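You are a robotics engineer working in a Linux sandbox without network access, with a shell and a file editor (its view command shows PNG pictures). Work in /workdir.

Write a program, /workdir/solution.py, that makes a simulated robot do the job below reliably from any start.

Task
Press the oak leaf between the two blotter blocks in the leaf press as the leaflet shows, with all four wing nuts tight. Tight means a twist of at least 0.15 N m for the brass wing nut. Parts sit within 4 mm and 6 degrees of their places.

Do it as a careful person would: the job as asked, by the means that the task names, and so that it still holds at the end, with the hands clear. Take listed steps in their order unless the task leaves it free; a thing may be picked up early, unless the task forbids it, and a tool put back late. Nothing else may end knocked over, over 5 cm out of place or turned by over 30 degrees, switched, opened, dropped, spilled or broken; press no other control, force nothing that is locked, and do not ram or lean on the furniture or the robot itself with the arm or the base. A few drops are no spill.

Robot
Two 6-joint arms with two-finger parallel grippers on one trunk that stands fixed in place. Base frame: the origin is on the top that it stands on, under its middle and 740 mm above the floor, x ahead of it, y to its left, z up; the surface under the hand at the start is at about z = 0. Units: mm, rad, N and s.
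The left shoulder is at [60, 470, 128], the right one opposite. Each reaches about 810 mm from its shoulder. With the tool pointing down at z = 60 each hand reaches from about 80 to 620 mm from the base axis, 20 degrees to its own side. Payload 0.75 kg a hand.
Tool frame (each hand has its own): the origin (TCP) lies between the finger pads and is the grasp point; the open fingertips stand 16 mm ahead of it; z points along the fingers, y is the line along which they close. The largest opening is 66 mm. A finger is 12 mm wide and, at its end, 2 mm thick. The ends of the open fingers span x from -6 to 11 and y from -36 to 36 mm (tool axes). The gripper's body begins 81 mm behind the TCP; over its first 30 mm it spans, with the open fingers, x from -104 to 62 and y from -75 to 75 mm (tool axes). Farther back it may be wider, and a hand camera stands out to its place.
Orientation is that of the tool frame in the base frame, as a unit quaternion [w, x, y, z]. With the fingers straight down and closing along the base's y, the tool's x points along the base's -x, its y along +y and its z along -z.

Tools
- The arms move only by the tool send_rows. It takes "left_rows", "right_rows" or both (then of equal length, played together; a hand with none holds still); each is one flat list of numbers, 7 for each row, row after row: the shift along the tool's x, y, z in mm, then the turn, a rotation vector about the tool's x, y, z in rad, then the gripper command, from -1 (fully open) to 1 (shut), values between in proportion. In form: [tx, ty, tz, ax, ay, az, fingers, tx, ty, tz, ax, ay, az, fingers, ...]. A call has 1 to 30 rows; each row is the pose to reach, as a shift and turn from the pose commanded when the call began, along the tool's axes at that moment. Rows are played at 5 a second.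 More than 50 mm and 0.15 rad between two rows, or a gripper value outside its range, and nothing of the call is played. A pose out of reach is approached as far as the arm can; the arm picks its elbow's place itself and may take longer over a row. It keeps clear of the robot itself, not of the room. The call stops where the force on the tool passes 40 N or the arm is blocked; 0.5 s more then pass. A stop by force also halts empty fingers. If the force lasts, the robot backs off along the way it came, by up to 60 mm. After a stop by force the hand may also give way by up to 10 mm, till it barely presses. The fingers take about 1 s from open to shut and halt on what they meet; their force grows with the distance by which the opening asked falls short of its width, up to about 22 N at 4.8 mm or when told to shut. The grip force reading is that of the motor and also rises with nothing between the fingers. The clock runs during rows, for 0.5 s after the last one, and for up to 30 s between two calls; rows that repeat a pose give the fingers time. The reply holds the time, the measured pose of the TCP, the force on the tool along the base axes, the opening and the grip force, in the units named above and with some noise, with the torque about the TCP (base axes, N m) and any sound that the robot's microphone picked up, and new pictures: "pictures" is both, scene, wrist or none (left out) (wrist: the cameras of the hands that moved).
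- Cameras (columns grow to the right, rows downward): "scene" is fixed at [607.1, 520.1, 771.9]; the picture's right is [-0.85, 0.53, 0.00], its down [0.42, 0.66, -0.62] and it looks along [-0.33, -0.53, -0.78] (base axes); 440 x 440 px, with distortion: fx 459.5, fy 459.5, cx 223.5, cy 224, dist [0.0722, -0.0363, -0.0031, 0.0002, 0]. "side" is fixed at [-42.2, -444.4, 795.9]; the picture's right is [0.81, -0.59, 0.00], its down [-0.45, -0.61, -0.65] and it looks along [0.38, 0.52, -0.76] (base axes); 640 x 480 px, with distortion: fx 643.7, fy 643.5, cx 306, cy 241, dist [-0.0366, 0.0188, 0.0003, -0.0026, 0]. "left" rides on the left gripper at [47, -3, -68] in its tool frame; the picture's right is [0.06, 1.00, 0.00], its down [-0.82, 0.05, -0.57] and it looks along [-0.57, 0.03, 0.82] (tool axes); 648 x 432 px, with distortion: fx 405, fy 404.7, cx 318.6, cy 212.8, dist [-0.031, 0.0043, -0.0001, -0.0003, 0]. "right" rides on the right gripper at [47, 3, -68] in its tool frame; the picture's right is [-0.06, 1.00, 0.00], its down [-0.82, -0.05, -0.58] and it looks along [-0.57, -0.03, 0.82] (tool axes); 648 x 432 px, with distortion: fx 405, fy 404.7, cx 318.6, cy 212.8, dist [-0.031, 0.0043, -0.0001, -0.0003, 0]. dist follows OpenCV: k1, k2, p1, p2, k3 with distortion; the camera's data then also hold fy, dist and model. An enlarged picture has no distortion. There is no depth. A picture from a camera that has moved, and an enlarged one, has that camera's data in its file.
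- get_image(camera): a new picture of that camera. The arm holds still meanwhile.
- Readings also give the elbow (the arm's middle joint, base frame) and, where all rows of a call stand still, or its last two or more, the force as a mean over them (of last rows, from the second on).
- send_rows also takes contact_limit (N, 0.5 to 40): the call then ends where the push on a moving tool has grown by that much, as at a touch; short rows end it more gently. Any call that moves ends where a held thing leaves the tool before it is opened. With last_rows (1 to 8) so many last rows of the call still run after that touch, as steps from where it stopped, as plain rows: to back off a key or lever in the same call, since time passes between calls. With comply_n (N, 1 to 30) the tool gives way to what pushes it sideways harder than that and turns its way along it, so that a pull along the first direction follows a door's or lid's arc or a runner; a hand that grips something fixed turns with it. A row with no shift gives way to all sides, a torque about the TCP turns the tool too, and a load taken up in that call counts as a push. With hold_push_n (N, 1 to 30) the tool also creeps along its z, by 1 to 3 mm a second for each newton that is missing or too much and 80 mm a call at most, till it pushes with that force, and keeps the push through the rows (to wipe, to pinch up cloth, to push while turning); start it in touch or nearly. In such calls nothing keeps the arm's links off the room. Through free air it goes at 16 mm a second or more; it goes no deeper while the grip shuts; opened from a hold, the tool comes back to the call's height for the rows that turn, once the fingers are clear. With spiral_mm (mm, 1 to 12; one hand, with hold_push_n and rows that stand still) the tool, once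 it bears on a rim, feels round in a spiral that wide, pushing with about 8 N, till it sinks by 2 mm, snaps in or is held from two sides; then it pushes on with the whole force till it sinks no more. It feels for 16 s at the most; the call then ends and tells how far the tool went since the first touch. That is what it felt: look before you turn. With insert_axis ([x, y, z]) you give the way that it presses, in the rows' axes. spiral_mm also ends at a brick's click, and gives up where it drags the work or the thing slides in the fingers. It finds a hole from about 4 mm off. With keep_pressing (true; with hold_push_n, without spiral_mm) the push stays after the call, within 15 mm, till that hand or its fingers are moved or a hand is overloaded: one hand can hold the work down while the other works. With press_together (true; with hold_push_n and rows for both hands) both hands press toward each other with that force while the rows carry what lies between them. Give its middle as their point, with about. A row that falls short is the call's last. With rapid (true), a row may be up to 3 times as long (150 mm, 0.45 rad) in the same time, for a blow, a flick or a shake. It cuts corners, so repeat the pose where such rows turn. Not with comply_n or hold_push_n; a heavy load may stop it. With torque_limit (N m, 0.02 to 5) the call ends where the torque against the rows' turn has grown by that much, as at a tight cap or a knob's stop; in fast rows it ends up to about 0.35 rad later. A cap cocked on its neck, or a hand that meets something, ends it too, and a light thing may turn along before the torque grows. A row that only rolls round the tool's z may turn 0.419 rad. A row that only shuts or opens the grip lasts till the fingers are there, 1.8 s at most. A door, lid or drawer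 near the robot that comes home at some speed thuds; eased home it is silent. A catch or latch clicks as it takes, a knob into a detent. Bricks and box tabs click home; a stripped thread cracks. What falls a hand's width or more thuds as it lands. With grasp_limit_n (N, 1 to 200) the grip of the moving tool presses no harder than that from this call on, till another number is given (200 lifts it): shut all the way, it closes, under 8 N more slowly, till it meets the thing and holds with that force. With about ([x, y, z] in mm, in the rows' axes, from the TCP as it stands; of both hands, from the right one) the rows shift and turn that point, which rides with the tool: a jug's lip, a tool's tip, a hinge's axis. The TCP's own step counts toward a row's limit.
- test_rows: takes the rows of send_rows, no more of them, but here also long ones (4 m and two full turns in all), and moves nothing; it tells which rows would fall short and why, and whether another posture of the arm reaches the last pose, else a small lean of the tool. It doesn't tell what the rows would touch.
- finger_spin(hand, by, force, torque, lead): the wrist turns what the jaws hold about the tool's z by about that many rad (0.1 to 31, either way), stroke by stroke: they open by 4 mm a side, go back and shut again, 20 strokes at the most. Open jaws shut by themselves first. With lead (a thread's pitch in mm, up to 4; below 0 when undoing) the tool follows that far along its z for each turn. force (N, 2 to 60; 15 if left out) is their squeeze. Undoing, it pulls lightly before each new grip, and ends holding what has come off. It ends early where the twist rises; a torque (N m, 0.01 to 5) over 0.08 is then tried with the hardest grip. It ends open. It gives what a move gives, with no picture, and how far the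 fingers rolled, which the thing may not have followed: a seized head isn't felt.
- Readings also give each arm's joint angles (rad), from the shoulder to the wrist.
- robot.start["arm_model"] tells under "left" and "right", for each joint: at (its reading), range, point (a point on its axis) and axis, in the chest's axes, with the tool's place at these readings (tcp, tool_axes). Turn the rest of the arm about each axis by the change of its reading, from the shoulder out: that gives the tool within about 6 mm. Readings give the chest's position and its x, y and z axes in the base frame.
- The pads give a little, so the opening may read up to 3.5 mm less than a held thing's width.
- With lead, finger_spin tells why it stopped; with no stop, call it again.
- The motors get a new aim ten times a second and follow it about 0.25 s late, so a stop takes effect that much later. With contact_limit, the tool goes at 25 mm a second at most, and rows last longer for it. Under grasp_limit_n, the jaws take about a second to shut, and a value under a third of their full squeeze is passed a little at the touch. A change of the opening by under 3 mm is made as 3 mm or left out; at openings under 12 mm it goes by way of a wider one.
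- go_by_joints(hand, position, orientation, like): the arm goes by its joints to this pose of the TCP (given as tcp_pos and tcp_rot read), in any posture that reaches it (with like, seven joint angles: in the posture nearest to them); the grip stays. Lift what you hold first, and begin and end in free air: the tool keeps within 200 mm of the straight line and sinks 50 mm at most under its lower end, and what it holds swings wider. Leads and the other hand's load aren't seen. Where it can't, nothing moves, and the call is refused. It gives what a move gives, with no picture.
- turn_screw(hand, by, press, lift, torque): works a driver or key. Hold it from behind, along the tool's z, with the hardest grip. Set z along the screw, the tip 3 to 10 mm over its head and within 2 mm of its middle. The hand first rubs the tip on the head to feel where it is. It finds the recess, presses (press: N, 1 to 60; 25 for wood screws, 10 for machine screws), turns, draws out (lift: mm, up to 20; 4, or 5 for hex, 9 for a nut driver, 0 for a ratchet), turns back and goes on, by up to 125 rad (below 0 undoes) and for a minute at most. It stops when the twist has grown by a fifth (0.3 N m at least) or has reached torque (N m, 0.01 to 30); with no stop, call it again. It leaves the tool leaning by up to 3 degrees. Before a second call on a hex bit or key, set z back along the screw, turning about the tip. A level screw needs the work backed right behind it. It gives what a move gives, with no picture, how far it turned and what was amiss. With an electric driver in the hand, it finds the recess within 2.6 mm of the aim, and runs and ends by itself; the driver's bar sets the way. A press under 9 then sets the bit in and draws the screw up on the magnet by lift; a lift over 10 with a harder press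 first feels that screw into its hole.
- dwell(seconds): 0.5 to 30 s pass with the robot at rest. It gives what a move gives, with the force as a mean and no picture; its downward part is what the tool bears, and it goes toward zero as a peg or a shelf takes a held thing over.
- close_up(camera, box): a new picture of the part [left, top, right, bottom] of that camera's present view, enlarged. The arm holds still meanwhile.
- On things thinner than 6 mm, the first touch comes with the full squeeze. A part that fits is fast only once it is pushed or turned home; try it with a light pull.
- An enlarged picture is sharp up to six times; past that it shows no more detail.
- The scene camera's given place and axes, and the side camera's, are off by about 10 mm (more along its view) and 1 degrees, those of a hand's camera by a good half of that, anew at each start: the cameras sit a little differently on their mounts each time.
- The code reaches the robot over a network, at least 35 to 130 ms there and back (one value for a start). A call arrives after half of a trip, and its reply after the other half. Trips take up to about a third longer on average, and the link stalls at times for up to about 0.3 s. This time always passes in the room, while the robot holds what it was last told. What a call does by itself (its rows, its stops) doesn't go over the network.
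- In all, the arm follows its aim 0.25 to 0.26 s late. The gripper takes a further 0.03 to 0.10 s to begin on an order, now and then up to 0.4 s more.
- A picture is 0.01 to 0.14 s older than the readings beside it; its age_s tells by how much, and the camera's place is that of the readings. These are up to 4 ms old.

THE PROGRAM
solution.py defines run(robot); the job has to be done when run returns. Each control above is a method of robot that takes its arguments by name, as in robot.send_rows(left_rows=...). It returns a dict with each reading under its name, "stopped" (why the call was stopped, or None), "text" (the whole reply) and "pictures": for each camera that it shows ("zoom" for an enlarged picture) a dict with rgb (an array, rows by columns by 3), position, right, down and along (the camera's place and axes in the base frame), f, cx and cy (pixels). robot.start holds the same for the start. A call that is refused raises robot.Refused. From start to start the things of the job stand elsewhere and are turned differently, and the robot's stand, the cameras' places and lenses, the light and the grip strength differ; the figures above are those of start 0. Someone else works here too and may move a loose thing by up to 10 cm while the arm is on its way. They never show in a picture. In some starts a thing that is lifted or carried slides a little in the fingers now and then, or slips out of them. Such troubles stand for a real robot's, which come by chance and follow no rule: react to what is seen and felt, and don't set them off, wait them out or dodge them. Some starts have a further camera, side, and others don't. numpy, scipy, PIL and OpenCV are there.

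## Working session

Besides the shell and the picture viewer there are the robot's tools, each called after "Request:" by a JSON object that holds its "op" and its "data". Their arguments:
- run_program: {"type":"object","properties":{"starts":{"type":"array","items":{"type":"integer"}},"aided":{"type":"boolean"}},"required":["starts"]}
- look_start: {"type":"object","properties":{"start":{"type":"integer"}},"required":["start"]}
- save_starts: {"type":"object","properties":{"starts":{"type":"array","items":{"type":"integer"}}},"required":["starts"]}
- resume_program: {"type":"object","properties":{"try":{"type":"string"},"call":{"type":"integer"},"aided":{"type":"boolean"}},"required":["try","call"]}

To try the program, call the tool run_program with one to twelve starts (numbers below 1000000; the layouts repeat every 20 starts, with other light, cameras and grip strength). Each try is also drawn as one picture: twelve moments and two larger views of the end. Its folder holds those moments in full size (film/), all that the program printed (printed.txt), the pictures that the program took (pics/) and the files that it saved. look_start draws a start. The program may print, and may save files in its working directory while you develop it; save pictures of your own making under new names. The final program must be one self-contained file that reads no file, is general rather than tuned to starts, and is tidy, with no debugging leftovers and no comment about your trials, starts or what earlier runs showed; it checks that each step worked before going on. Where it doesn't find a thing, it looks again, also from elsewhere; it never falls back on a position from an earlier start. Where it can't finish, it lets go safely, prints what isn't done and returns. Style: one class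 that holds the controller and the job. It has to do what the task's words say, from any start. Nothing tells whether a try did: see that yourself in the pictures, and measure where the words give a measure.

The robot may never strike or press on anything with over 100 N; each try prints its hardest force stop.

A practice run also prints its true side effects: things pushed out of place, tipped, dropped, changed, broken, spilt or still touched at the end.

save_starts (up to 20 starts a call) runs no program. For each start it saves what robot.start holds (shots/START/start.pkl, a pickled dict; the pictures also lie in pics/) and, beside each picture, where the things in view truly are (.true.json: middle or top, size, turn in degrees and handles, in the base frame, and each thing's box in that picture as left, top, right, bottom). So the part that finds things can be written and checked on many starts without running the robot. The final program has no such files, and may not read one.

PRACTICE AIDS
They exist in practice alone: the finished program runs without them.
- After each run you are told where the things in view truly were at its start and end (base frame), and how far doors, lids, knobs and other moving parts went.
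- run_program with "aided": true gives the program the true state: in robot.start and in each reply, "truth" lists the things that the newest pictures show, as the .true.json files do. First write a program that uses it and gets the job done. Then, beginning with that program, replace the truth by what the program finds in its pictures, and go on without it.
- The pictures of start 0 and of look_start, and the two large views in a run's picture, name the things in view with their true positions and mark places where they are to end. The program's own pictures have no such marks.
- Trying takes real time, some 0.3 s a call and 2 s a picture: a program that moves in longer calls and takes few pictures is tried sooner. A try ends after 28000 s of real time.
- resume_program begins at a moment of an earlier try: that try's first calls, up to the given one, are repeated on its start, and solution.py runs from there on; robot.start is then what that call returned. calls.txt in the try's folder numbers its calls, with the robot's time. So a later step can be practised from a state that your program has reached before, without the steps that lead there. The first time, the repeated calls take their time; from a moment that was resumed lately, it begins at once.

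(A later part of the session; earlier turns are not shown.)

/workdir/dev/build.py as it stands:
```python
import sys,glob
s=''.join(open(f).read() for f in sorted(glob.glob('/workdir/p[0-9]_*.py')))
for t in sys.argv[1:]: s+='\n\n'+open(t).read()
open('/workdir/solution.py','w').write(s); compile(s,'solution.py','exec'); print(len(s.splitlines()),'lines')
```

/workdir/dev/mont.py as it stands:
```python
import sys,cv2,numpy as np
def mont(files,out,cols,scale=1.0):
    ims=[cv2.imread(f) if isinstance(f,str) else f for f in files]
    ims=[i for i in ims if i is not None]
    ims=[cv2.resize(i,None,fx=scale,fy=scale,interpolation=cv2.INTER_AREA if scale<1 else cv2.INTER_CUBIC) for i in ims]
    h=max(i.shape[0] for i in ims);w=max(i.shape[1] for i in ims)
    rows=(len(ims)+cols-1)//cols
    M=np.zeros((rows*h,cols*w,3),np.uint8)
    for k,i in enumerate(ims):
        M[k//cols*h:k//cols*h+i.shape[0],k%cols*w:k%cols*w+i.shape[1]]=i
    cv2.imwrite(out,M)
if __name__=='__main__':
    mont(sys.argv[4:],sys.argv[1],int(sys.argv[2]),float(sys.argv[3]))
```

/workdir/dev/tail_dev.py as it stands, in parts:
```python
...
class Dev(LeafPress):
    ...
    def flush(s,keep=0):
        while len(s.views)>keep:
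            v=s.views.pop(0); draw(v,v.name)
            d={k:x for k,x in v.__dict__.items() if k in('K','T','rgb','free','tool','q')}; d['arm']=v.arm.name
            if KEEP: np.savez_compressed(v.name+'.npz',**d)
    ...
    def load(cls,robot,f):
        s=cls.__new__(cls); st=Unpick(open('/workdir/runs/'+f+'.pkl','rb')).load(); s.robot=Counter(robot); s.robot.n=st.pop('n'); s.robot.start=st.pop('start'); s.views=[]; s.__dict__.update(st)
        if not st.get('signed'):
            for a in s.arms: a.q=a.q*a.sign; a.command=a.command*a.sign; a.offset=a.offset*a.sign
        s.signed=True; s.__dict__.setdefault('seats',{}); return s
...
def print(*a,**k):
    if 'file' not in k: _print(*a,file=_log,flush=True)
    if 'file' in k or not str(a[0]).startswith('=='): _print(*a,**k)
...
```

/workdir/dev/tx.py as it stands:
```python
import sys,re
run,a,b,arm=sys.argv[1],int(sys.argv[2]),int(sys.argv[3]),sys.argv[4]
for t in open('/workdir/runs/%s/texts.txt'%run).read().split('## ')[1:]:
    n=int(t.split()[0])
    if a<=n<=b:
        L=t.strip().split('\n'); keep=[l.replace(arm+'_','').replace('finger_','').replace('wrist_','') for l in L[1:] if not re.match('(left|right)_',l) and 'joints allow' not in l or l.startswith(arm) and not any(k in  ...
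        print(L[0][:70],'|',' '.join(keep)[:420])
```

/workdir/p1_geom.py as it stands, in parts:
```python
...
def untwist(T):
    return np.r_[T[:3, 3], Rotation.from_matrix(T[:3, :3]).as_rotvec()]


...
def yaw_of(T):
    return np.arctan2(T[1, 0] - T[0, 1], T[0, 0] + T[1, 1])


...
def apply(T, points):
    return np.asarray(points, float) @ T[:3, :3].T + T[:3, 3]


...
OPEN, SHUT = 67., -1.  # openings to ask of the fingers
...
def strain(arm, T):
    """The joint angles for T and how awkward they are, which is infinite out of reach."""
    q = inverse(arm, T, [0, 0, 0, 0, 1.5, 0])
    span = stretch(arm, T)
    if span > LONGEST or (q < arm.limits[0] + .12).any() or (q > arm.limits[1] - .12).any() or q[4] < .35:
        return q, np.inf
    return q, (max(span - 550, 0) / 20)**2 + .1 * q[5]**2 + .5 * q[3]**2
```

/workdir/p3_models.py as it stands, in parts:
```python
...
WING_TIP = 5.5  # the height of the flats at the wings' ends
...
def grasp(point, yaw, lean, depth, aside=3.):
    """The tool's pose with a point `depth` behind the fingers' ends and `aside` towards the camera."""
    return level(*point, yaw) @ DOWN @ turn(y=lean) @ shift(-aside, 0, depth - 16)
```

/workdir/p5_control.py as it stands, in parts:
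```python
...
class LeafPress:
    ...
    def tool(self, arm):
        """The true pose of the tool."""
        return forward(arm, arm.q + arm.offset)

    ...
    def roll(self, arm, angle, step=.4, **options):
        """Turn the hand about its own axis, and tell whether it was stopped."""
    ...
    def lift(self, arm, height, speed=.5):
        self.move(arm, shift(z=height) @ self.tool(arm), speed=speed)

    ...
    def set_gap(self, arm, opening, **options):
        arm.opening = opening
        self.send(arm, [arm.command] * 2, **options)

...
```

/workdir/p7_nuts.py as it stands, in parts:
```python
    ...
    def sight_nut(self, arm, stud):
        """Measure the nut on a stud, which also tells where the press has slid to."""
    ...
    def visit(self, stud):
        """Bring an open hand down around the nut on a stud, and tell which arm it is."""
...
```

```bash
cd /workdir && cat > dev/turns.py <<'E'
import sys,re
import numpy as np
for r in sys.argv[1:]:
    print('#',r); tot={}; cur=None
    for l in open('/workdir/runs/%s/log.txt'%r):
        m=re.match(r'== run_down \[(\d)\]',l)
        if m: cur=int(m[1]); tot.setdefault(cur,0)
        m=re.match(r'  turn ([-\d.]+)',l)
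        if m: tot[cur]+=float(m[1])
        m=re.match(r'  tighten (\d) ([-\d.]+) (\[.*\])',l)
        if m:
            k=int(m[1]); a=tot[k]; tot[k]+=float(m[2]); print(k,'%.1f->%.1f'%(a,tot[k]),'diag mean %.1f'%((tot[k]+tot.get((k+2)%4,0))/2),m[3])
E
python3 dev/turns.py 043_start9 043_start19; grep -v "nut?" runs/043_start0/log.txt | cut -c1-150 | awk '/== add_nut/{f=1} f' | head -150
```

```text
# 043_start9
0 29.3->34.5 diag mean 27.9 [0.14, 0.1, 0.04, -0.02, 0.11, 0.09, 0.1, 0.11]
0 34.5->37.5 diag mean 29.4 [0.11, 0.03, 0.14, 0.19, 0.21, 0.24, 0.34, 0.23]
2 21.2->25.0 diag mean 31.3 [0.32, 0.3, 0.27, 0.31, 0.34, 0.29, 0.32, 0.32]
2 25.0->25.2 diag mean 31.4 [0, 0.37, 0.34]
1 27.6->31.3 diag mean 27.8 [0.03, 0.04, 0.05, 0.04, 0.08, 0.03, 0.07, 0.06]
1 31.3->33.3 diag mean 28.8 [0.21, 0.26, 0.28, 0.25, 0.29, 0.29, 0.33, 0.33]
3 24.4->28.1 diag mean 30.7 [0.01, -0.02, 0.04, 0.0, -0.01, -0.05, 0.02, 0.02]
3 28.1->29.8 diag mean 31.5 [0.2, 0.2, 0.23, 0.26, 0.3, 0.31, 0.3, 0.37]
0 37.5->37.7 diag mean 31.4 [0, 0.48, 0.34]
2 25.2->26.9 diag mean 32.3 [0.27, 0.26, 0.25, 0.29, 0.31, 0.3, 0.31, 0.37]
1 33.3->33.4 diag mean 31.6 [0, 0.33, 0.35]
3 29.8->30.8 diag mean 32.1 [0.22, 0.21, 0.37, 0.2, 0.26, 0.34, 0.26, 0.41]
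0 37.7->37.9 diag mean 32.4 [0, 0.51, 0.43]
2 26.9->27.8 diag mean 32.8 [0.24, 0.31, 0.29, 0.29, 0.26, 0.27, 0.32, 0.35]
1 33.4->33.6 diag mean 32.2 [0, 0.43, 0.43]
3 30.8->31.5 diag mean 32.6 [0, 0.17, 0.21, 0.25, 0.23, 0.24, 0.3, 0.43]
0 37.9->38.0 diag mean 32.9 [0, 0.57, 0.42]
2 27.8->28.5 diag mean 33.3 [0.22, 0.24, 0.29, 0.31, 0.31, 0.32, 0.31, 0.36]
1 33.6->33.8 diag mean 32.6 [0, 0.43, 0.4]
3 31.5->31.9 diag mean 32.8 [0, 0.21, 0.28, 0.27, 0.42]
0 38.0->38.2 diag mean 33.4 [0, 0.46, 0.32]
# 043_start19
0 20.4->25.0 diag mean 29.3 [0.12, 0.07, 0.07, 0.05, 0.1, 0.05, 0.07, 0.11]
0 25.0->28.1 diag mean 30.9 [0.18, 0.14, 0.08, 0.14, 0.07, 0.14, 0.08, 0.16]
0 28.1->30.8 diag mean 32.2 [0.2, 0.23, 0.24, 0.3, 0.34, 0.29, 0.36, 0.36]
2 33.6->33.8 diag mean 32.3 [0, 0.34, 0.33]
1 34.5->34.7 diag mean 26.4 [0, 0.49, 0.48]
3 18.0->21.8 diag mean 28.2 [0.04, 0.02, 0.01, -0.03, -0.02, 0.04, 0.01, 0.02]
3 21.8->24.9 diag mean 29.8 [0.04, -0.01, 0.02, -0.01, 0.07, -0.01, 0.02, 0.03]
3 24.9->28.1 diag mean 31.4 [0.0, 0.02, 0.01, -0.02, -0.02, -0.01, 0.02, 0.04]
0 30.8->30.9 diag mean 32.4 [0, 0.35, 0.38]
2 33.8->34.0 diag mean 32.5 [0, 0.44, 0.44]
1 34.7->34.9 diag mean 31.5 [0, 0.5, 0.45]
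3 28.1->31.2 diag mean 33.0 [0.24, 0.18, 0.29, 0.25, 0.33, 0.27, 0.29, 0.32]
3 31.2->31.4 diag mean 33.1 [0, 0.35, 0.27, 0.4]
0 30.9->31.8 diag mean 32.9 [0, 0.13, 0.19, 0.21, 0.22, 0.33, 0.32, 0.34]
2 34.0->34.1 diag mean 32.9 [0, 0.36, 0.45]
1 34.9->35.0 diag mean 33.2 [0, 0.52, 0.45]
3 31.4->32.1 diag mean 33.5 [0, 0.21, 0.22, 0.24, 0.32, 0.32, 0.35]
0 31.8->32.2 diag mean 33.2 [0, 0.23, 0.32, 0.25, 0.32, 0.36]
2 34.1->34.3 diag mean 33.2 [0, 0.39, 0.43]
1 35.0->35.2 diag mean 33.6 [0, 0.54, 0.47]
== add_nut [] call 195 t 322 real 284 cpu 31
nut [ 381.29 -155.88   18.43   89.31    0.  ] ['right']
 at [-0.05 -0.34 -0.83]
 held wing nut 0.98 [-0.72  0.39 -3.42 -1.02  0.85 -0.05] 36.0
Trying again: the right arm was stopped: stopped in row 1 (right hand): the held thing left the tool; the commanded pose is now the measured one
 find press 0.75 160 [307.26 -14.27  30.46  13.11   0.  ]
== add_nut [] call 218 t 355 real 311 cpu 36
nut [ 452.03 -156.52   18.4    89.64    0.  ] ['right']
 at [ 0.12 -0.21  1.55]
 held wing nut 0.96 [-0.16  0.55  1.11 -1.2  -0.43 -0.  ] 35.1
 held wing nut 0.97 [-0.    0.09  0.15 -0.15  0.    0.1 ] 35.1
 press 0.73 82 [-0.11  0.09  0.    0.05]
 held wing nut 0.97 [ 0.03 -0.04 -0.12 -0.27  0.24 -0.29] 35.1
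 press 0.7 114 [ 0.75  0.1   0.   -0.04]
 stud 3 0.78 [-1.01  0.36 -2.45]
 hover [ 0.42  0.14 -3.9   0.24  0.26  0.09]
 sunk [ 0.27 -0.02  0.87  0.03  0.1   0.08]
 held wing nut 0.5 [ 0.21 -3.1   2.5  -1.82  2.8   3.49] 32.8
Trying again: the wing nut has slipped
 find press 0.78 149 [307.09 -14.62  30.46  13.13   0.  ]
== run_down [3] call 252 t 415 real 368 cpu 41
  see 0.94 [ -1.26   0.36  -0.8    0.35  -0.71 -17.67] clear 6.16
  see 0.91 [-0.18 -0.32  0.65  0.86 -0.11 -0.06] clear 6.81
  centre [ 0.48  0.34 -2.68 -0.3   0.02  0.04]
  turn 2.37 35.1 None -0.01
  see 0.94 [-0.1   0.87  0.34 -0.83  0.2   0.2 ] clear 6.77
  turn 3.14 35.0 None 0.03
  see 0.94 [ 0.28  0.11  0.05  0.9  -0.21 -0.15] clear 6.32
  turn 3.15 35.0 None 0.05
  see 0.96 [ 0.29  0.41 -0.19 -0.93 -0.06  0.44] clear 5.63
  turn 3.15 35.0 None 0.02
  see 0.91 [-0.2  -0.24  0.03  0.88 -0.38 -0.42] clear 5.16
  centre [ 0.62  0.69  1.89 -0.13 -0.31  0.15]
  turn 3.14 35.0 None -0.03
  see 0.92 [-0.28  0.17  0.03 -0.9  -0.06  0.19] clear 4.69
  turn 3.14 35.0 None 0.01
  see 0.9 [-0.96 -0.66  0.2   1.06 -0.4  -0.31] clear 4.39
  centre [ 0.28  1.86  3.72 -0.44 -0.34  0.21]
  turn 3.14 35.0 None 0.04
  see 0.93 [ 0.07  0.03 -0.2  -0.78  0.21  2.05] clear 3.69
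  centre [ 0.08 -0.27  7.55  0.1   0.18 -2.58]
  turn 3.18 35.0 None 0.06
  see 0.91 [ 0.38  0.17  0.02  1.07 -0.58 -0.  ] clear 3.19
  turn 3.14 35.0 None 0.07
  see 0.93 [ 0.06  0.22  0.13 -0.83  0.25  0.19] clear 2.82
  turn 3.14 35.0 None 0.01
  see 0.92 [ 0.51 -0.15 -0.27  0.87 -0.29 -0.14] clear 2.05
  centre [ 0.97  0.23  1.84 -0.34  0.23 -0.6 ]
  turn 3.14 35.0 None 0.05
  see 0.94 [ 0.62  0.21  0.11 -0.86  0.37  0.14] clear 1.66
  turn 3.14 35.0 None 0.06
  see 0.94 [ 0.3  -0.11  0.15  0.78 -0.46  0.13] clear 1.32
  turn 3.15 35.0 None 0.02
  see 0.93 [ 0.01  0.2  -0.24 -0.99  0.08  0.06] clear 0.58
  centre [-0.04  0.37  2.08  0.07 -0.16 -0.39]
  turn 1.73 35.0 None 0.01
== add_nut [] call 362 t 575 real 562 cpu 46
nut [ 381.16 -155.75   19.1    90.89    0.  ] ['right']
 at [-0.    0.48  0.54]
 held wing nut 0.98 [ 0.21  0.4   1.04 -0.97  0.33  0.05] 35.1
 held wing nut 1.0 [ 0.03 -0.05 -3.37 -0.23  0.02 -0.45] 35.1
 press 0.59 37 [ 1.28  3.48  0.   -0.05]
 held wing nut 1.0 [ 0.01  0.03  0.02  0.09 -0.24  0.23] 35.1
 press 0.57 21 [ 0.88 -0.46  0.    0.22]
 stud 1 0.82 [-0.96  0.89  0.2 ]
 hover [ 0.49  0.37 -3.39  0.53  0.67  0.18]
 sunk [-0.31  0.21  2.04  0.31 -0.02 -0.18]
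 held wing nut 0.9 [ 0.04 -0.05  0.18  0.62 -0.54  0.36] 35.1
 rolled [-0.91  0.45 -3.32] 35.1 2.587436251479894
== run_down [1] call 400 t 637 real 628 cpu 51
  see 0.96 [-1.42  0.11 -0.64  0.63  0.48  0.22] clear 3.66
  see 0.93 [-0.04 -0.17  0.19  0.75  0.04 -0.2 ] clear 3.85
  turn 2.34 35.0 None 0.01
  see 0.98 [-0.41  0.16  0.37 -1.   -0.36 -0.16] clear 3.85
  turn 3.14 35.0 None 0.02
  see 0.99 [ 0.8   0.1   0.03  0.86  0.06 -0.21] clear 3.38
  turn 3.14 35.0 None 0.08
  see 0.95 [ 0.65  0.05  0.03 -0.94  0.1  -1.19] clear 2.91
  turn 3.14 35.0 None 0.01
  see 0.96 [ 0.8   0.25 -0.15  0.83  0.22 -2.77] clear 2.27
  turn 3.13 31.6 stopped in row 11 (right hand): the held thing left the tool; the commanded pose is now the measured one 0.01
  see 0.97 [-0.77 -0.41  0.27 -0.81 -0.07 37.  ] clear 2.04
  centre [ -2.46   0.57   2.07  -0.57  -0.07 -37.07]
  turn 2.19 31.4 stopped in row 8 (right hand): the held thing left the tool; the commanded pose is now the measured one 0.03
  see 0.91 [ 0.5   0.16  0.05 -0.27 -0.64 34.46] clear 1.73
  centre [ -0.7   -0.68  -0.34   0.03  -0.2  -34.19]
Trying again: the fingers missed a wing nut
 find press 0.79 137 [305.88 -14.27  30.46  11.51   0.  ]
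== run_down [1] call 462 t 741 real 789 cpu 55
  see 0.95 [ -1.55   2.23  -0.03  -0.87   0.11 -22.05] clear 1.70
  see 0.92 [ 0.17  0.06 -0.   -0.82 -0.02 -0.03] clear 1.70
  turn 1.01 31.4 stopped in row 4 (right hand): the held thing left the tool; the commanded pose is now the measured one 0.05
  see 0.93 [ 0.56 -0.87 -0.07  0.53  0.07 38.78] clear 1.47
  centre [  1.12   1.91  -0.22  -0.06  -0.29 -38.71]
  turn 0.31 34.0 stopped in row 3 (right hand): the torque grew by the amount asked; the commanded pose is now the measured one 0.08
== add_nut [] call 495 t 788 real 828 cpu 56
nut [ 451.78 -237.36   17.78   90.09    0.  ] ['right']
 at [0.12 0.45 1.37]
 held wing nut 0.97 [ 0.15  1.33  1.11 -0.98 -0.13 -0.09] 35.1
 held wing nut 1.0 [-0.01 -0.17 -0.36 -0.06 -0.13 -0.  ] 35.1
 press 0.79 30 [-0.6   3.25  0.    0.61]
 held wing nut 1.0 [-0.01 -0.03 -0.04 -0.04 -0.13  0.1 ] 35.1
 press 0.72 34 [-0.4  -0.23  0.    0.15]
 stud 2 0.98 [ 1.06 -0.62  0.49]
 hover [ 0.29 -0.41 -1.94  0.7   0.37  0.08]
 sunk [-0.27  0.04  2.88  0.25 -0.13  0.44]
 held wing nut 0.94 [ 0.01 -0.47  0.06  0.6  -0.12  0.46] 35.1
 rolled [-1.56  0.07 -3.76] 35.1 2.5963186858094134
== run_down [2] call 533 t 850 real 893 cpu 61
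  see 0.99 [-0.31 -1.69 -0.8   0.81  0.14  0.16] clear 3.21
  see 0.98 [-0.27 -0.61  0.74  1.16  0.45  0.04] clear 3.95
  turn 2.34 35.0 None 0.08
  see 0.97 [-0.28  2.3  -0.29 -1.02  0.03 -0.8 ] clear 3.28
  turn 3.13 35.0 None 0.06
  see 0.97 [0.05 0.45 0.19 0.86 0.21 0.44] clear 2.98
  turn 3.13 35.0 None 0.02
  see 0.97 [-0.03  0.19 -0.17 -1.01 -0.08 -0.45] clear 2.31
  turn 3.15 35.0 None 0.03
  see 0.97 [-0.04  0.69  0.06  0.84  0.14 -0.42] clear 1.86
  turn 3.14 35.0 None 0.08
  see 0.96 [ 0.17 -0.27  0.11 -1.01 -0.1   0.15] clear 1.47
  turn 3.13 35.0 None 0.05
  see 0.92 [-0.08 -0.69 -0.01  1.05  0.23 -0.  ] clear 0.96
  centre [ 0.8   0.17  2.45  0.01  0.37 -0.43]
  turn 3.14 35.0 None 0.06
== add_nut [] call 593 t 940 real 997 cpu 64
nut [ 380.99 -236.54   20.28   89.44    0.  ] []
 at [-0.38  0.06  0.29]
 held wing nut 0.96 [-0.07  0.58  0.73 -1.11 -0.13 -0.06] 35.1
 stand [ 255.66   11.24   74.46 -122.72    0.  ] [253.58  12.5   88.49 177.12 178.89] (array([ 1.2 ,  0.62,  1.11, -0.02,  1.41, -1.37]), np.float64(0
 held wing nut 1.0 [ 0.03 -0.01  0.06  0.04  0.07 -0.09] 35.1
 put [ 0.06 -0.33 -0.58  0.08 -0.04 -0.06]
== add_nut [] call 616 t 978 real 1032 cpu 67
nut [ 255.66   11.24   74.46 -122.72    0.  ] ['left']
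 at [-0.21  0.08 -0.55]
 held wing nut 0.88 [-0.06 -1.13  1.72 -0.32  0.74 -0.33] 35.1
 held wing nut 0.94 [ 0.03  0.5  -1.11 -0.51  0.05 -0.1 ] 35.1
 press 0.94 26 [-0.96  0.    0.   -0.77]
 held wing nut 0.93 [-0.    0.13 -0.22  0.01  0.08  0.13] 35.1
 press 0.62 27 [ 0.15 -0.14  0.    0.12]
 stud 0 1.0 [ 0.79 -1.5   1.24]
 hover [ 0.04 -0.3  -1.6  -0.38  0.55  0.21]
 sunk [ 0.44 -0.07  2.65 -0.78  0.45  0.21]
 held wing nut 0.89 [ 0.15  0.51  3.41  0.65 -1.88  2.05] 35.3
 rolled [ 0.77  0.99 -3.59] 35.3 2.566833004840969
== run_down [0] call 649 t 1030 real 1080 cpu 71
  see 0.83 [ 0.01 -0.63 -0.47 -0.71 -0.65  0.14] clear 2.79
  see 0.9 [ 0.16 -0.06  0.18 -0.64  0.4  -0.6 ] clear 2.98
  centre [ 0.07  0.88  3.17 -0.76 -0.32  0.6 ]
  turn 2.39 35.0 None 0.05
```

```bash
cd /workdir && grep -v "nut?" runs/043_start0/log.txt | cut -c1-170 | awk '/== run_down \[0\] call 649/{f=1} f' | head -90; ls runs/043_start0/c*.pkl | tr '\n' ' '
```

```text
== run_down [0] call 649 t 1030 real 1080 cpu 71
  see 0.83 [ 0.01 -0.63 -0.47 -0.71 -0.65  0.14] clear 2.79
  see 0.9 [ 0.16 -0.06  0.18 -0.64  0.4  -0.6 ] clear 2.98
  centre [ 0.07  0.88  3.17 -0.76 -0.32  0.6 ]
  turn 2.39 35.0 None 0.05
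  see 0.91 [ 0.31 -0.07  0.17  0.91 -0.    0.01] clear 2.77
  centre [ 0.59 -0.3   1.91 -0.03 -0.62 -0.21]
  turn 3.14 35.0 None 0.03
  see 0.86 [ 0.95 -0.13 -0.55 -0.48 -0.01  0.23] clear 1.72
  centre [ 1.12  1.18  1.93 -0.29 -0.54 -0.06]
  turn 3.15 35.0 None 0.0
  see 0.89 [-0.23 -0.02 -0.02  0.63 -0.61  0.02] clear 1.21
  centre [ 0.04  0.62  2.28 -0.13 -0.87  0.15]
  turn 3.14 35.0 None 0.03
  see 0.91 [ 0.36  0.04  0.55 -0.75  0.67  0.15] clear 1.26
  centre [ 1.4   0.23  0.64  0.19 -0.61  0.02]
  turn 3.15 35.0 None 0.04
  see 0.91 [-1.3   0.14 -0.65  0.57 -0.36  0.57] clear 0.11
  centre [ 0.74  1.64  3.27 -0.09 -0.76 -0.6 ]
  turn 0.10 35.0 None 0.05
== tighten [] call 731 t 1132 real 1184 cpu 74
  see 0.9 [-0.39  0.17 -0.46  0.63 -0.14  0.03] clear -0.37
  see 0.92 [-0.12 -0.34  1.13  1.02 -0.3  -0.08] clear 0.77
  centre [ 0.31  0.32 -2.4  -0.02 -0.6   0.15]
  tighten 0 3.74 [0.07, 0.05, 0.01, 0.05, 0.05, 0.08, 0.01, 0.05] 35.0
  see 0.88 [ 0.45  0.12 -0.31 -1.01  0.33  0.24] clear -0.14
  centre [ 0.27 -0.16  2.59 -0.65 -0.42  0.  ]
  tighten 0 3.14 [0.03, 0.04, 0.03, 0.01, 0.05, 0.02, 0.05, 0.01] 35.0
  see 0.89 [-0.61 -0.71  0.58  0.71 -0.21  0.46] clear -0.06
  tighten 0 3.14 [0.03, 0.03, 0.04, 0.07, -0.01, -0.01, 0.01, 0.04] 35.0
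== tighten [] call 829 t 1218 real 1355 cpu 76
  see 0.95 [-0.02  2.54 -0.51 -0.88 -0.11  0.04] clear -0.05
  see 0.95 [ 0.03  0.29  0.3  -1.02 -0.31  0.2 ] clear 0.25
  tighten 2 3.89 [0.04, 0.05, 0.05, 0.08, 0.05, 0.01, 0.05, 0.01] 35.0
  see 0.94 [-0.37 -0.32 -0.03  0.92  0.31  0.2 ] clear -0.40
  tighten 2 2.99 [0.0, 0.03, 0.03, 0.03, 0.03, 0.03, 0.04, 0.04] 35.0
  see 0.96 [ 0.03  1.04  0.12 -1.   -0.11 -1.  ] clear -0.76
  tighten 2 3.29 [0.02, 0.07, 0.0, -0.01, -0.01, 0.04, 0.02, 0.02] 35.0
== tighten [] call 922 t 1308 real 1546 cpu 78
  see 0.9 [  2.59  -0.71  -0.07   0.43  -0.41 -23.09] clear 1.35
  see 0.95 [-0.71 -0.67  0.43  0.88  0.03  0.25] clear 1.78
  centre [ 0.88  0.27 -2.29  0.08  0.06  0.02]
Trying again: the fingers lost a wing nut
 find press 0.79 122 [300.31  -4.19  30.46   6.48   0.  ]
== run_down [1] call 954 t 1354 real 1590 cpu 80
  see 0.94 [-0.88 -1.1  -0.46  0.88  0.07 -0.13] clear 1.31
  see 0.98 [ 0.   -0.56  0.41  0.85 -0.12 -0.05] clear 1.72
  turn 0.10 31.4 stopped in row 3 (right hand): the torque grew by the amount asked; the commanded pose is now the measured one 0.07
  see 0.95 [ 2.17  0.68 -0.09  0.88 -0.19  5.54] clear 1.62
  centre [-7.2  -4.06 -1.32  0.15 -0.29 -6.02]
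  turn 0.09 34.6 stopped in row 2 (right hand): the torque grew by the amount asked; the commanded pose is now the measured one 0.07
  see 0.99 [-0.32  0.34  0.01  0.86 -0.23  8.21] clear 1.61
  centre [-2.55 -0.11  0.25  0.17  0.07 -8.59]
  turn 0.10 34.4 stopped in row 2 (right hand): the torque grew by the amount asked; the commanded pose is now the measured one 0.07
  see 0.98 [-0.21  0.09  0.39  0.85 -0.09  8.37] clear 1.99
  centre [-1.73 -0.09 -1.17 -0.15 -0.04 -8.58]
  turn 0.11 34.4 stopped in row 3 (right hand): the torque grew by the amount asked; the commanded pose is now the measured one 0.06
  see 0.96 [-0.23  0.17 -0.2   0.75 -0.09  9.8 ] clear 1.77
  centre [ -1.59  -0.06   2.76   0.02  -0.01 -10.28]
  turn 0.12 33.7 stopped in row 2 (right hand): the torque grew by the amount asked; the commanded pose is now the measured one -0.01
  see 0.97 [-0.19  0.46 -0.09  0.86 -0.43 12.9 ] clear 1.66
  centre [ -2.77  -0.31  -0.84  -0.24   0.02 -12.95]
  turn 0.10 34.2 stopped in row 2 (right hand): the torque grew by the amount asked; the commanded pose is now the measured one 0.05
  see 0.96 [-0.22  0.41 -0.06  0.58 -0.57 14.82] clear 1.58
  centre [  0.16   0.03  -0.44   0.06   0.13 -15.11]
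  turn 0.11 31.4 stopped in row 3 (right hand): the torque grew by the amount asked; the commanded pose is now the measured one 0.03
  see 0.93 [ 1.73  0.5   0.18  0.63 -0.42  5.78] clear 1.75
  centre [-6.63 -6.24 -0.5  -0.14 -0.59 -6.5 ]
  turn 0.08 34.3 stopped in row 2 (right hand): the torque grew by the amount asked; the commanded pose is now the measured one 0.1
  see 0.97 [-0.46  0.33  0.03  0.85  0.03 12.92] clear 1.76
  centre [ -0.44   0.05  -1.25   0.68   0.13 -12.75]
  turn 0.13 34.0 stopped in row 3 (right hand): the torque grew by the amount asked; the commanded pose is now the measured one 0.07
  see 0.94 [ 0.04  0.3  -0.1   0.56 -0.33 15.1 ] clear 1.64
  centre [  0.04  -0.02   0.78  -0.3    0.1  -15.37]
  turn 0.13 33.7 stopped in row 3 (right hand): the torque grew by the amount asked; the commanded pose is now the measured one -0.01
  see 0.93 [-0.09  0.13  0.32  0.74 -0.11 17.12] clear 1.94
  centre [  0.91  -0.22  -2.57   0.3   -0.43 161.89]
  turn 0.17 35.0 stopped in row 3 (right hand): the torque grew by the amount asked; the commanded pose is now the measured one 0.09
  see 0.92 [ 0.48  0.08 -0.14  0.71 -0.3  -1.39] clear 1.77
  centre [-1.77 -0.54  6.54 -0.18 -0.12  1.06]
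  turn 0.19 29.4 stopped in row 3 (right hand): the torque grew by the amount asked; the commanded pose is now the measured one 0.03
  see 0.92 [-1.15  1.91  0.31  0.68 -0.43 13.22] clear 2.05
  centre [ -5.86  -2.81  -3.32  -0.11  -0.03 -13.77]
  turn 0.13 33.7 stopped in row 3 (right hand): the torque grew by the amount asked; the commanded pose is now the measured one 0.07
  see 0.91 [ 0.39 -0.34 -0.25  0.66 -0.27 16.47] clear 1.79
  centre [  1.45  -0.33   1.61  -0.24   0.35 162.48]
  turn 0.25 34.9 stopped in row 3 (right hand): the torque grew by the amount asked; the commanded pose is now the measured one 0.07
  see 0.93 [ 0.19 -0.05  0.31  0.79  0.07 11.04] clear 2.05
  centre [ -1.42   0.33  -0.31   0.06   0.09 -11.24]
  turn 0.19 34.7 stopped in row 3 (right hand): the torque grew by the amount asked; the commanded pose is now the measured one 0.06
runs/043_start0/c0.pkl runs/043_start0/c113.pkl runs/043_start0/c1158.pkl runs/043_start0/c1340.pkl runs/043_start0/c1520.pkl runs/043_start0/c155.pkl runs/043_start0/c1713.pkl runs/043_start0/c1891.pkl runs/043_start0/c195.pkl runs/043_start0/c1991.pkl runs/043_start0/c2022.pkl runs/043_start0/c2114.pkl runs/043_start0/c2149.pkl runs/043_start0/c218.pkl runs/043_start0/c2209.pkl runs/043_start0/c2234.pkl runs/043_start0/c2440.pkl runs/043_start0/c252.pkl runs/043_start0/c2638.pkl runs/043_start0/c2840.pkl runs/043_start0/c2866.pkl runs/043_start0/c2909.pkl runs/043_start0/c3102.pkl runs/043_start0/c3273.pkl runs/043_start0/c33.pkl runs/043_start0/c3472.pkl runs/043_start0/c362.pkl runs/043_start0/c3646.pkl runs/043_start0/c3828.pkl runs/043_start0/c400.pkl runs/043_start0/c4017.pkl runs/043_start0/c462.pkl runs/043_start0/c495.pkl runs/043_start0/c52.pkl runs/043_start0/c533.pkl runs/043_start0/c593.pkl runs/043_start0/c616.pkl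 runs/043_start0/c649.pkl runs/043_start0/c731.pkl runs/043_start0/c79.pkl runs/043_start0/c829.pkl runs/043_start0/c922.pkl runs/043_start0/c954.pkl 
```

```bash
cd /workdir && python3 dev/tx.py 043_start0 930 945 right | cut -c1-330; grep -n "tighten" runs/043_start0/log.txt | grep -v "==" | tail -20 | cut -c1-150
```

```text
930 send_rows {} [2]  | time: 1321.8 tcp_pos: [212.7, 13.1, 88.5] force: [-0.2, 3.1, -0.6] torque: [0.06, -0.07, 0.01] gap: 48.0 force: 0.0
931 send_rows {} [1]  | time: 1322.5 tcp_pos: [212.7, 13.1, 88.5] force: [0.8, 4.9, 1.3] torque: [-0.12, 0.02, 0.02] gap: 48.0 force: 0.0
932 send_rows {} [2]  | time: 1323.5 tcp_pos: [212.7, 13.1, 88.5] force: [0.8, 4.0, -0.5] torque: [-0.17, -0.01, 0.01] gap: 48.0 force: 0.0
933 get_image {'camera': 'right'} []  | taken
934 send_rows {} [2]  | time: 1325.0 tcp_pos: [212.8, 13.1, 90.0] force: [-0.5, 2.3, -6.2] torque: [0.34, -0.03, -0.07] gap: 48.0 force: 0.1
935 send_rows {} [1]  | time: 1325.8 tcp_pos: [214.0, 12.5, 90.4] force: [-0.7, 0.0, -0.9] torque: [0.14, 0.06, -0.04] gap: 48.0 force: 0.1
936 send_rows {} [2]  | time: 1326.8 tcp_pos: [214.0, 12.5, 90.4] force: [0.4, 1.3, -0.6] torque: [-0.1, -0.06, 0.02] gap: 48.0 force: 0.0
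937 send_rows {} [1]  | time: 1327.6 tcp_pos: [214.0, 12.6, 90.1] force: [2.7, 9.8, 1.9] torque: [-0.36, -0.01, -0.02] gap: 48.0 force: 0.0
938 send_rows {} [2]  | time: 1328.5 tcp_pos: [214.0, 12.5, 90.0] force: [2.6, 9.0, 2.1] torque: [-0.36, 0.03, 0.03] gap: 48.0 force: 0.1
939 send_rows {} [1]  | time: 1329.3 tcp_pos: [213.9, 12.5, 90.0] force: [0.3, -0.5, -0.2] torque: [-0.05, -0.02, 0.03] gap: 48.0 force: 0.0
940 send_rows {} [2]  | time: 1330.3 tcp_pos: [213.9, 12.5, 90.0] force: [-0.1, 0.0, -0.6] torque: [-0.02, -0.02, 0.03] gap: 48.0 force: 0.0
941 send_rows {} [2]  | time: 1331.5 tcp_pos: [213.7, 12.8, 90.1] force: [0.9, -0.8, 1.3] torque: [0.05, -0.07, 0.07] gap: 35.0 force: 22.1
942 send_rows {} [1]  | time: 1332.3 tcp_pos: [214.0, 12.7, 90.1] force: [0.6, -1.6, 0.6] torque: [-0.27, 0.06, 0.2] gap: 34.9 force: 21.9
943 send_rows {} [1]  | time: 1333.8 tcp_pos: [218.5, 11.5, 90.0] force: [1.5, 5.5, 2.0] torque: [-0.37, 0.09, 0.02] gap: 0.0 force: 15.4 stopped in row 1 (right hand): the held thing left the tool; the commanded pose is now the measured one
944 go_by_joints {'hand': 'right', 'position': [219.37867247246663, 14 | time: 1334.6 tcp_pos: [218.5, 11.5, 90.0] force: [-1.3, -3.9, -2.2] torque: [0.22, -0.15, 0.02] gap: 0.0 force: 15.4
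945 go_by_joints {'hand': 'right', 'position': [219.37867247246663, 14 | time: 1335.3 tcp_pos: [218.5, 11.5, 90.1] force: [-0.2, -2.7, -1.7] torque: [0.2, -0.12, 0.02] gap: 0.0 force: 14.8
240:  tighten 0 3.74 [0.07, 0.05, 0.01, 0.05, 0.05, 0.08, 0.01, 0.05] 35.0
243:  tighten 0 3.14 [0.03, 0.04, 0.03, 0.01, 0.05, 0.02, 0.05, 0.01] 35.0
245:  tighten 0 3.14 [0.03, 0.03, 0.04, 0.07, -0.01, -0.01, 0.01, 0.04] 35.0
249:  tighten 2 3.89 [0.04, 0.05, 0.05, 0.08, 0.05, 0.01, 0.05, 0.01] 35.0
251:  tighten 2 2.99 [0.0, 0.03, 0.03, 0.03, 0.03, 0.03, 0.04, 0.04] 35.0
253:  tighten 2 3.29 [0.02, 0.07, 0.0, -0.01, -0.01, 0.04, 0.02, 0.02] 35.0
```

```bash
cd /workdir
cat > dev/tail_a.py <<'E'
def run(robot):
    J=Dev.load(robot,'041_start4/tight')
    J.rota=[0,2,1,3]; J.tight=set()
    try:
        for stud,aside,force in [(0,.5,8),(0,4,8),(2,.5,14),(2,4,14),(1,.5,21),(1,4,21)]:
            def wing_grip(arm,stud,aside=aside):
                T = J.base @ J.mounted[stud]
                grips = [grasp(apply(T, (0, 0, WING_TIP)), yaw_of(T) + yaw, 0, 7, aside) for yaw in (np.pi / 2, -np.pi / 2)]
                return min(grips, key=lambda grip: abs(strain(arm, grip)[0][5] + 1.2))
            J.wing_grip=wing_grip
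            arm=J.visit(stud); J.sight_nut(arm,stud)
            off=untwist(inv(J.tool(arm))@J.wing_grip(arm,stud))
            J.set_gap(arm,SHUT,grasp_limit_n=force); J.set_gap(arm,SHUT)
            q0=arm.q[5]; out=[]
            for k in range(14):
                st=J.roll(arm,.015)
                out.append('%.0f:%.2f/%.1f'%((arm.q[5]-q0)*1000,arm.twist,arm.gap))
                if st or arm.gap<33.8 or arm.twist>.55: break
            print(stud,aside,force,arm.name,off[:3],J.robot.last[arm.name+'_finger_force'],' '.join(out),st)
            J.set_gap(arm,48,grasp_limit_n=200); J.lift(arm,30)
    except Trouble as e: print(e)
    finally: J.flush()
E
python3 dev/build.py dev/tail_dev.py dev/tail_a.py; head -5 runs/042_start4/calls.txt; ls runs/042_start4 | head -30
```

```text
1560 lines
1 0.8 s go_by_joints
2 1.8 s send_rows
3 1.8 s get_image
4 3.7 s go_by_joints
5 4.7 s send_rows
calls.txt
film
film.png
pics
printed.txt
solution.py
texts.txt
v899.jpg
v899.npz
v907.jpg
v907.npz
v924.jpg
v924.npz
v930.jpg
v930.npz
v945.jpg
v945.npz
v951.jpg
v951.npz
v966.jpg
v966.npz
```

Request:
{"op": "resume_program", "data": {"try": "041_start4", "call": 896}}

```text
start 4: the program ran to its end; ended at 1465 s after 176 calls; force stops 0; side effects: none; picture: runs/044_start4/film.png
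truly, at the start (base frame, mm): leaf press base middle [297.0, 29.0, 40.0], turned 25.0 degrees; blotter block middle [210.0, 220.0, 26.0], turned -90.0 degrees; blotter block middle [390.0, 220.0, 26.0], turned -90.0 degrees; orange oak leaf middle [300.0, 225.0, 22.0], turned -90.0 degrees; press top plate middle [230.0, -255.0, 43.0], turned -90.0 degrees; brass wing nut middle [335.0, -215.0, 20.0], turned -90.0 degrees; brass wing nut middle [405.0, -215.0, 20.0], turned -90.0 degrees; brass wing nut middle [335.0, -295.0, 20.0], turned -90.0 degrees; brass wing nut middle [405.0, -295.0, 20.0], turned -90.0 degrees; press parts board middle [305.0, -15.0, 11.0], turned -90.0 degrees; leaf press leaflet middle [561.0, 4.0, 133.0], turned -89.0 degrees
truly, at the end (base frame, mm): leaf press base middle [295.0, 26.0, 40.0], turned 26.0 degrees; blotter block middle [295.0, 27.0, 44.0], turned 26.0 degrees; blotter block middle [295.0, 27.0, 33.0], turned 26.0 degrees; orange oak leaf middle [292.0, 24.0, 39.0], turned 28.0 degrees; press top plate middle [294.0, 28.0, 72.0], turned -154.0 degrees; brass wing nut middle [358.0, 101.0, 73.0], turned 116.0 degrees; brass wing nut middle [392.0, 30.0, 73.0], turned -165.0 degrees; brass wing nut middle [198.0, 22.0, 73.0], turned 51.0 degrees; brass wing nut middle [232.0, -48.0, 73.0], turned 113.0 degrees; press parts board middle [305.0, -15.0, 11.0], turned -90.0 degrees; striped runner middle [341.0, 479.0, 15.0], its own corners [[341.0, 455.0, 1.0], [194.0, 528.0, 25.0], [211.0, 397.0, 1.0], [498.0, 447.0, 1.0]], 25% lying open; leaf press leaflet middle [561.0, 4.0, 133.0], turned -89.0 degrees
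0 0.5 8 left [-0.11 -0.44  0.99] 9.5 6:0.10/35.7 16:0.16/35.7 31:0.11/35.7 46:0.09/35.7 62:0.11/35.7 75:0.12/35.4 92:0.09/35.4 109:0.05/35.4 121:0.06/35.4 141:0.08/35.1 150:0.06/35.1 171:0.13/34.8 183:0.15/34.8 197:0.11/34.5 None
0 4 8 left [0.12 0.25 1.26] 5.6 3:0.09/35.4 15:0.10/35.4 31:0.06/35.4 45:0.11/35.4 59:0.12/35.4 72:0.15/35.4 87:0.07/35.4 105:0.15/35.4 124:0.10/35.4 134:0.10/35.1 152:0.10/35.1 164:0.10/35.1 184:0.11/35.1 194:0.07/35.1 None
2 0.5 14 right [ 0.06  0.33 -0.3 ] 11.5 0:0.06/35.1 4:0.18/35.1 17:0.19/35.1 32:0.22/35.4 46:0.20/35.1 62:0.22/35.1 77:0.21/35.1 88:0.15/35.1 106:0.20/35.4 127:0.16/35.1 142:0.20/35.1 160:0.17/35.1 171:0.17/35.1 187:0.18/34.8 None
2 4 14 right [ 0.14  0.11 -1.38] 11.4 6:0.06/35.4 13:0.18/35.4 28:0.21/35.4 42:0.17/35.4 57:0.19/35.1 74:0.20/35.1 88:0.24/35.1 100:0.21/35.1 114:0.17/35.1 133:0.18/35.1 153:0.15/35.1 163:0.16/35.1 183:0.14/35.1 194:0.14/34.8 None
1 0.5 21 right [ 0.28  0.36 -1.81] 18.9 3:0.08/35.1 5:0.24/35.1 21:0.22/35.1 34:0.22/35.1 43:0.25/35.1 58:0.27/35.1 76:0.25/35.1 87:0.27/35.1 105:0.25/35.1 119:0.32/35.1 132:0.28/35.1 147:0.22/35.1 169:0.24/35.1 183:0.17/35.1 None
1 4 21 right [ 0.32  0.67 -1.2 ] 18.7 2:0.17/35.1 5:0.20/35.1 15:0.22/35.1 34:0.22/35.1 45:0.25/35.1 62:0.23/35.1 73:0.28/35.1 92:0.28/35.1 108:0.28/35.1 120:0.24/35.1 137:0.24/35.1 151:0.21/35.1 167:0.22/35.1 188:0.18/34.8 None
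```

```bash
cd /workdir
cut -c1-170 runs/043_start6/log.txt | head -50; ls runs/043_start6/*.jpg | tr '\n' ' ' | sed 's#runs/043_start6/##g'; grep -l "left the tool" runs/*/texts.txt
```

```text
== survey [] call 0 t 0 real 0 cpu 1
misfit0 0.5978462898101037 11 [249.67   1.92  30.47  31.3    0.  ]
misfit 0.5980326555832827 11 [249.67   1.92  30.47  31.3    0.  ]
== lay ['lower blotter'] call 32 t 84 real 83 cpu 18
lower blotter [392.48 223.19  32.2   91.08   2.26]
 refit 1.0 57 [ 1.39 -1.23 -1.46  0.1   0.39 -0.64]
 at [ 0.4  -0.01  0.16]
Trying again: the left arm was stopped: stopped in row 11 (left hand): the held thing left the tool; the commanded pose is now the measured one
 find press 0.96 336 [249.66   1.88  30.49  31.31   0.  ]
== lay ['lower blotter'] call 54 t 130 real 113 cpu 19
lower blotter [340.8  163.99  27.52  68.47   6.2 ]
 refit 0.48 30 [-7.32 -0.39  2.02  0.02  0.38 -1.55]
Trying again: the lower blotter has moved
 find press 0.97 339 [249.85   2.06  30.03  31.27   0.  ]
== lay ['lower blotter'] call 67 t 158 real 133 cpu 21
lower blotter [340.98 163.58  30.11  68.54   6.29]
 refit 0.49 30 [-5.55 -0.57  1.37 -0.03  0.35 -1.63]
Trying again: the lower blotter has moved
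 find press 0.98 341 [249.87   2.29  30.4   31.3    0.  ]
== lay ['lower blotter'] call 80 t 184 real 153 cpu 22
lower blotter [340.69 164.01  30.4   68.58   6.48]
 refit 0.49 30 [-5.75 -1.04  1.39 -0.02  0.35 -1.59]
Trying again: the lower blotter has moved
 find press 0.97 339 [249.84   2.44  30.16  31.3    0.  ]
== lay ['lower blotter'] call 93 t 210 real 173 cpu 24
lower blotter [341.02 163.54  30.48  68.56   6.33]
 refit 0.51 31 [-5.16 -0.5   1.   -0.02  0.33 -1.63]
Trying again: the lower blotter has moved
 find press 0.97 339 [249.64   2.55  30.31  31.31   0.  ]
== lay ['lower blotter'] call 106 t 237 real 191 cpu 25
lower blotter [340.95 163.87  30.66  68.52   6.2 ]
 refit 0.51 31 [-5.67 -0.5   1.06 -0.01  0.36 -1.56]
Trying again: the lower blotter has moved
 find press 0.98 341 [250.1    2.37  30.55  31.3    0.  ]
== lay ['lower blotter'] call 119 t 263 real 210 cpu 27
lower blotter [341.04 163.23  30.52  68.54   6.2 ]
 refit 0.49 30 [-5.29 -0.46  1.35 -0.04  0.35 -1.64]
Trying again: the lower blotter has moved
 find press 0.97 339 [249.93   2.26  30.4   31.27   0.  ]
== lay ['lower blotter'] call 132 t 289 real 229 cpu 28
lower blotter [340.88 163.39  30.8   68.52   6.37]
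 refit 0.51 31 [-5.07 -0.49  1.1  -0.04  0.33 -1.6 ]
Trying again: the lower blotter has moved
 find press 0.97 338 [249.85   2.08  30.67  31.3    0.  ]
Not done: the lower blotter is not in the press; the leaf is not in the press; the upper blotter is not in the press; the top plate is not in the press; 4 wing nuts are n
v009.jpg v012.jpg v014.jpg v016.jpg v018.jpg v020.jpg v024.jpg v026.jpg v028.jpg v030.jpg v032.jpg v035.jpg v037.jpg v054.jpg v056.jpg v059.jpg v067.jpg v069.jpg v072.jpg v080.jpg v082.jpg v085.jpg v093.jpg v095.jpg v098.jpg v106.jpg v108.jpg v111.jpg v119.jpg v121.jpg v124.jpg v132.jpg v134.jpg v137.jpg v145.jpg runs/018_start7/texts.txt
runs/020_start10/texts.txt
runs/020_start6/texts.txt
runs/021_start11/texts.txt
runs/021_start18/texts.txt
runs/023_start18/texts.txt
runs/034_start4/texts.txt
runs/043_start0/texts.txt
runs/043_start6/texts.txt
```

```bash
cd /workdir && python3 dev/mont.py dev/m1.png 2 1.0 runs/043_start6/v035.jpg runs/043_start6/v037.jpg runs/043_start6/v056.jpg runs/043_start6/v059.jpg; for r in 018_start7 020_start10 020_start6 021_start11 021_start18 023_start18 043_start6; do echo "## $r"; grep -B14 "left the tool" runs/$r/texts.txt | grep -E "^##|tcp_pos|stopped" | cut -c1-110 | head -6; done; python3 dev/tx.py 043_start6 38 54 left | cut -c1-200
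```

```text
## 018_start7
right_tcp_pos: [391.1, -210.9, 35.9]
stopped in row 2 (right hand): the held thing left the tool; the commanded pose is now the measured one
## 020_start10
right_tcp_pos: [267.7, -341.7, 200.6]
stopped in row 14 (left hand): the held thing left the tool; the commanded pose is now the measured one
## 020_start6
right_tcp_pos: [267.6, -341.1, 201.0]
stopped in row 11 (left hand): the held thing left the tool; the commanded pose is now the measured one
## 021_start11
right_tcp_pos: [267.6, -341.2, 200.8]
stopped in row 14 (left hand): the held thing left the tool; the commanded pose is now the measured one
## 021_start18
right_tcp_pos: [267.6, -341.5, 201.3]
stopped in row 10 (left hand): the held thing left the tool; the commanded pose is now the measured one
## 023_start18
right_tcp_pos: [268.0, -341.3, 201.3]
stopped in row 10 (left hand): the held thing left the tool; the commanded pose is now the measured one
## 043_start6
right_tcp_pos: [267.7, -340.6, 200.6]
stopped in row 11 (left hand): the held thing left the tool; the commanded pose is now the measured one
38 send_rows {} [2]  | time: 102.8 tcp_pos: [387.0, 216.9, 86.8] force: [-1.0, -0.9, 4.5] torque: [0.13, -0.02, -0.04] gap: 66.1 force: 0.1
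39 send_rows {} [3]  | time: 104.1 tcp_pos: [387.7, 218.1, 54.5] force: [2.7, -1.2, 4.6] torque: [0.13, 0.32, 0.08] gap: 66.1 force: 0.0
40 send_rows {} [3]  | time: 105.3 tcp_pos: [388.6, 218.4, 40.5] force: [1.4, -1.4, 5.3] torque: [0.16, 0.29, 0.0] gap: 66.1 force: 0.2
41 send_rows {} [1]  | time: 106.2 tcp_pos: [389.0, 218.4, 40.0] force: [5.1, -3.3, -0.4] torque: [0.09, 0.31, 0.02] gap: 66.1 force: 0.0
42 send_rows {} [2]  | time: 107.3 tcp_pos: [389.0, 218.5, 40.0] force: [3.9, -3.9, -1.1] torque: [0.08, 0.28, 0.03] gap: 66.1 force: 0.0
43 send_rows {'grasp_limit_n': 10} [2]  | time: 109.1 tcp_pos: [389.6, 218.3, 40.0] force: [5.0, -3.5, -0.4] torque: [0.09, 0.32, 0.08] gap: 55.3 force: 8.8
44 send_rows {} [3]  | time: 110.4 tcp_pos: [388.5, 218.6, 61.8] force: [0.2, 0.3, -8.3] torque: [-0.19, -0.27, 0.01] gap: 55.3 force: 8.3
45 send_rows {} [17]  | time: 113.7 tcp_pos: [297.8, 132.4, 106.7] force: [-3.0, 2.9, -0.6] torque: [-0.24, -0.06, 0.04] gap: 37.8 force: 0.0 stopped in row 11 (left hand): the held thing left the too
46 go_by_joints {'hand': 'left', 'position': [299.4512542615961, 130.1 | time: 114.5 tcp_pos: [297.9, 132.5, 106.7] force: [2.0, -2.4, 0.1] torque: [0.06, 0.21, 0.0] gap: 22.8 force: 0.0
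47 send_rows {'grasp_limit_n': 200} [2]  | time: 115.6 tcp_pos: [298.0, 132.5, 106.7] force: [2.6, -2.8, 0.6] torque: [0.09, 0.2, 0.05] gap: 27.6 force: 0.0
48 send_rows {'grasp_limit_n': 200} [2]  | time: 116.9 tcp_pos: [298.0, 132.6, 106.8] force: [2.4, -2.2, 0.0] torque: [0.11, 0.24, 0.03] gap: 33.6 force: 0.1
49 send_rows {} [3]  | time: 118.1 tcp_pos: [298.3, 132.5, 118.5] force: [0.2, -0.7, -7.1] torque: [-0.14, -0.29, 0.02] gap: 33.6 force: 0.1
50 send_rows {} [3]  | time: 119.4 tcp_pos: [297.8, 132.7, 146.6] force: [0.4, -0.9, -7.3] torque: [-0.2, -0.23, -0.02] gap: 33.6 force: 0.1
51 send_rows {} [26]  | time: 125.3 tcp_pos: [264.2, 333.2, 200.2] force: [7.7, -4.3, 2.4] torque: [-0.08, -0.34, -0.01] gap: 33.6 force: 0.0
52 send_rows {} [14]  | time: 128.9 tcp_pos: [252.9, -8.7, 228.3] force: [-9.4, 14.1, -6.7] torque: [-0.12, -0.29, 0.19] gap: 33.6 force: 0.1
53 send_rows {} [2]  | time: 130.4 tcp_pos: [252.2, -9.5, 228.4] force: [-8.1, 12.8, -5.2] torque: [0.0, -0.11, 0.02] gap: 65.8 force: 0.1
54 get_image {'camera': 'left'} []  | taken
```

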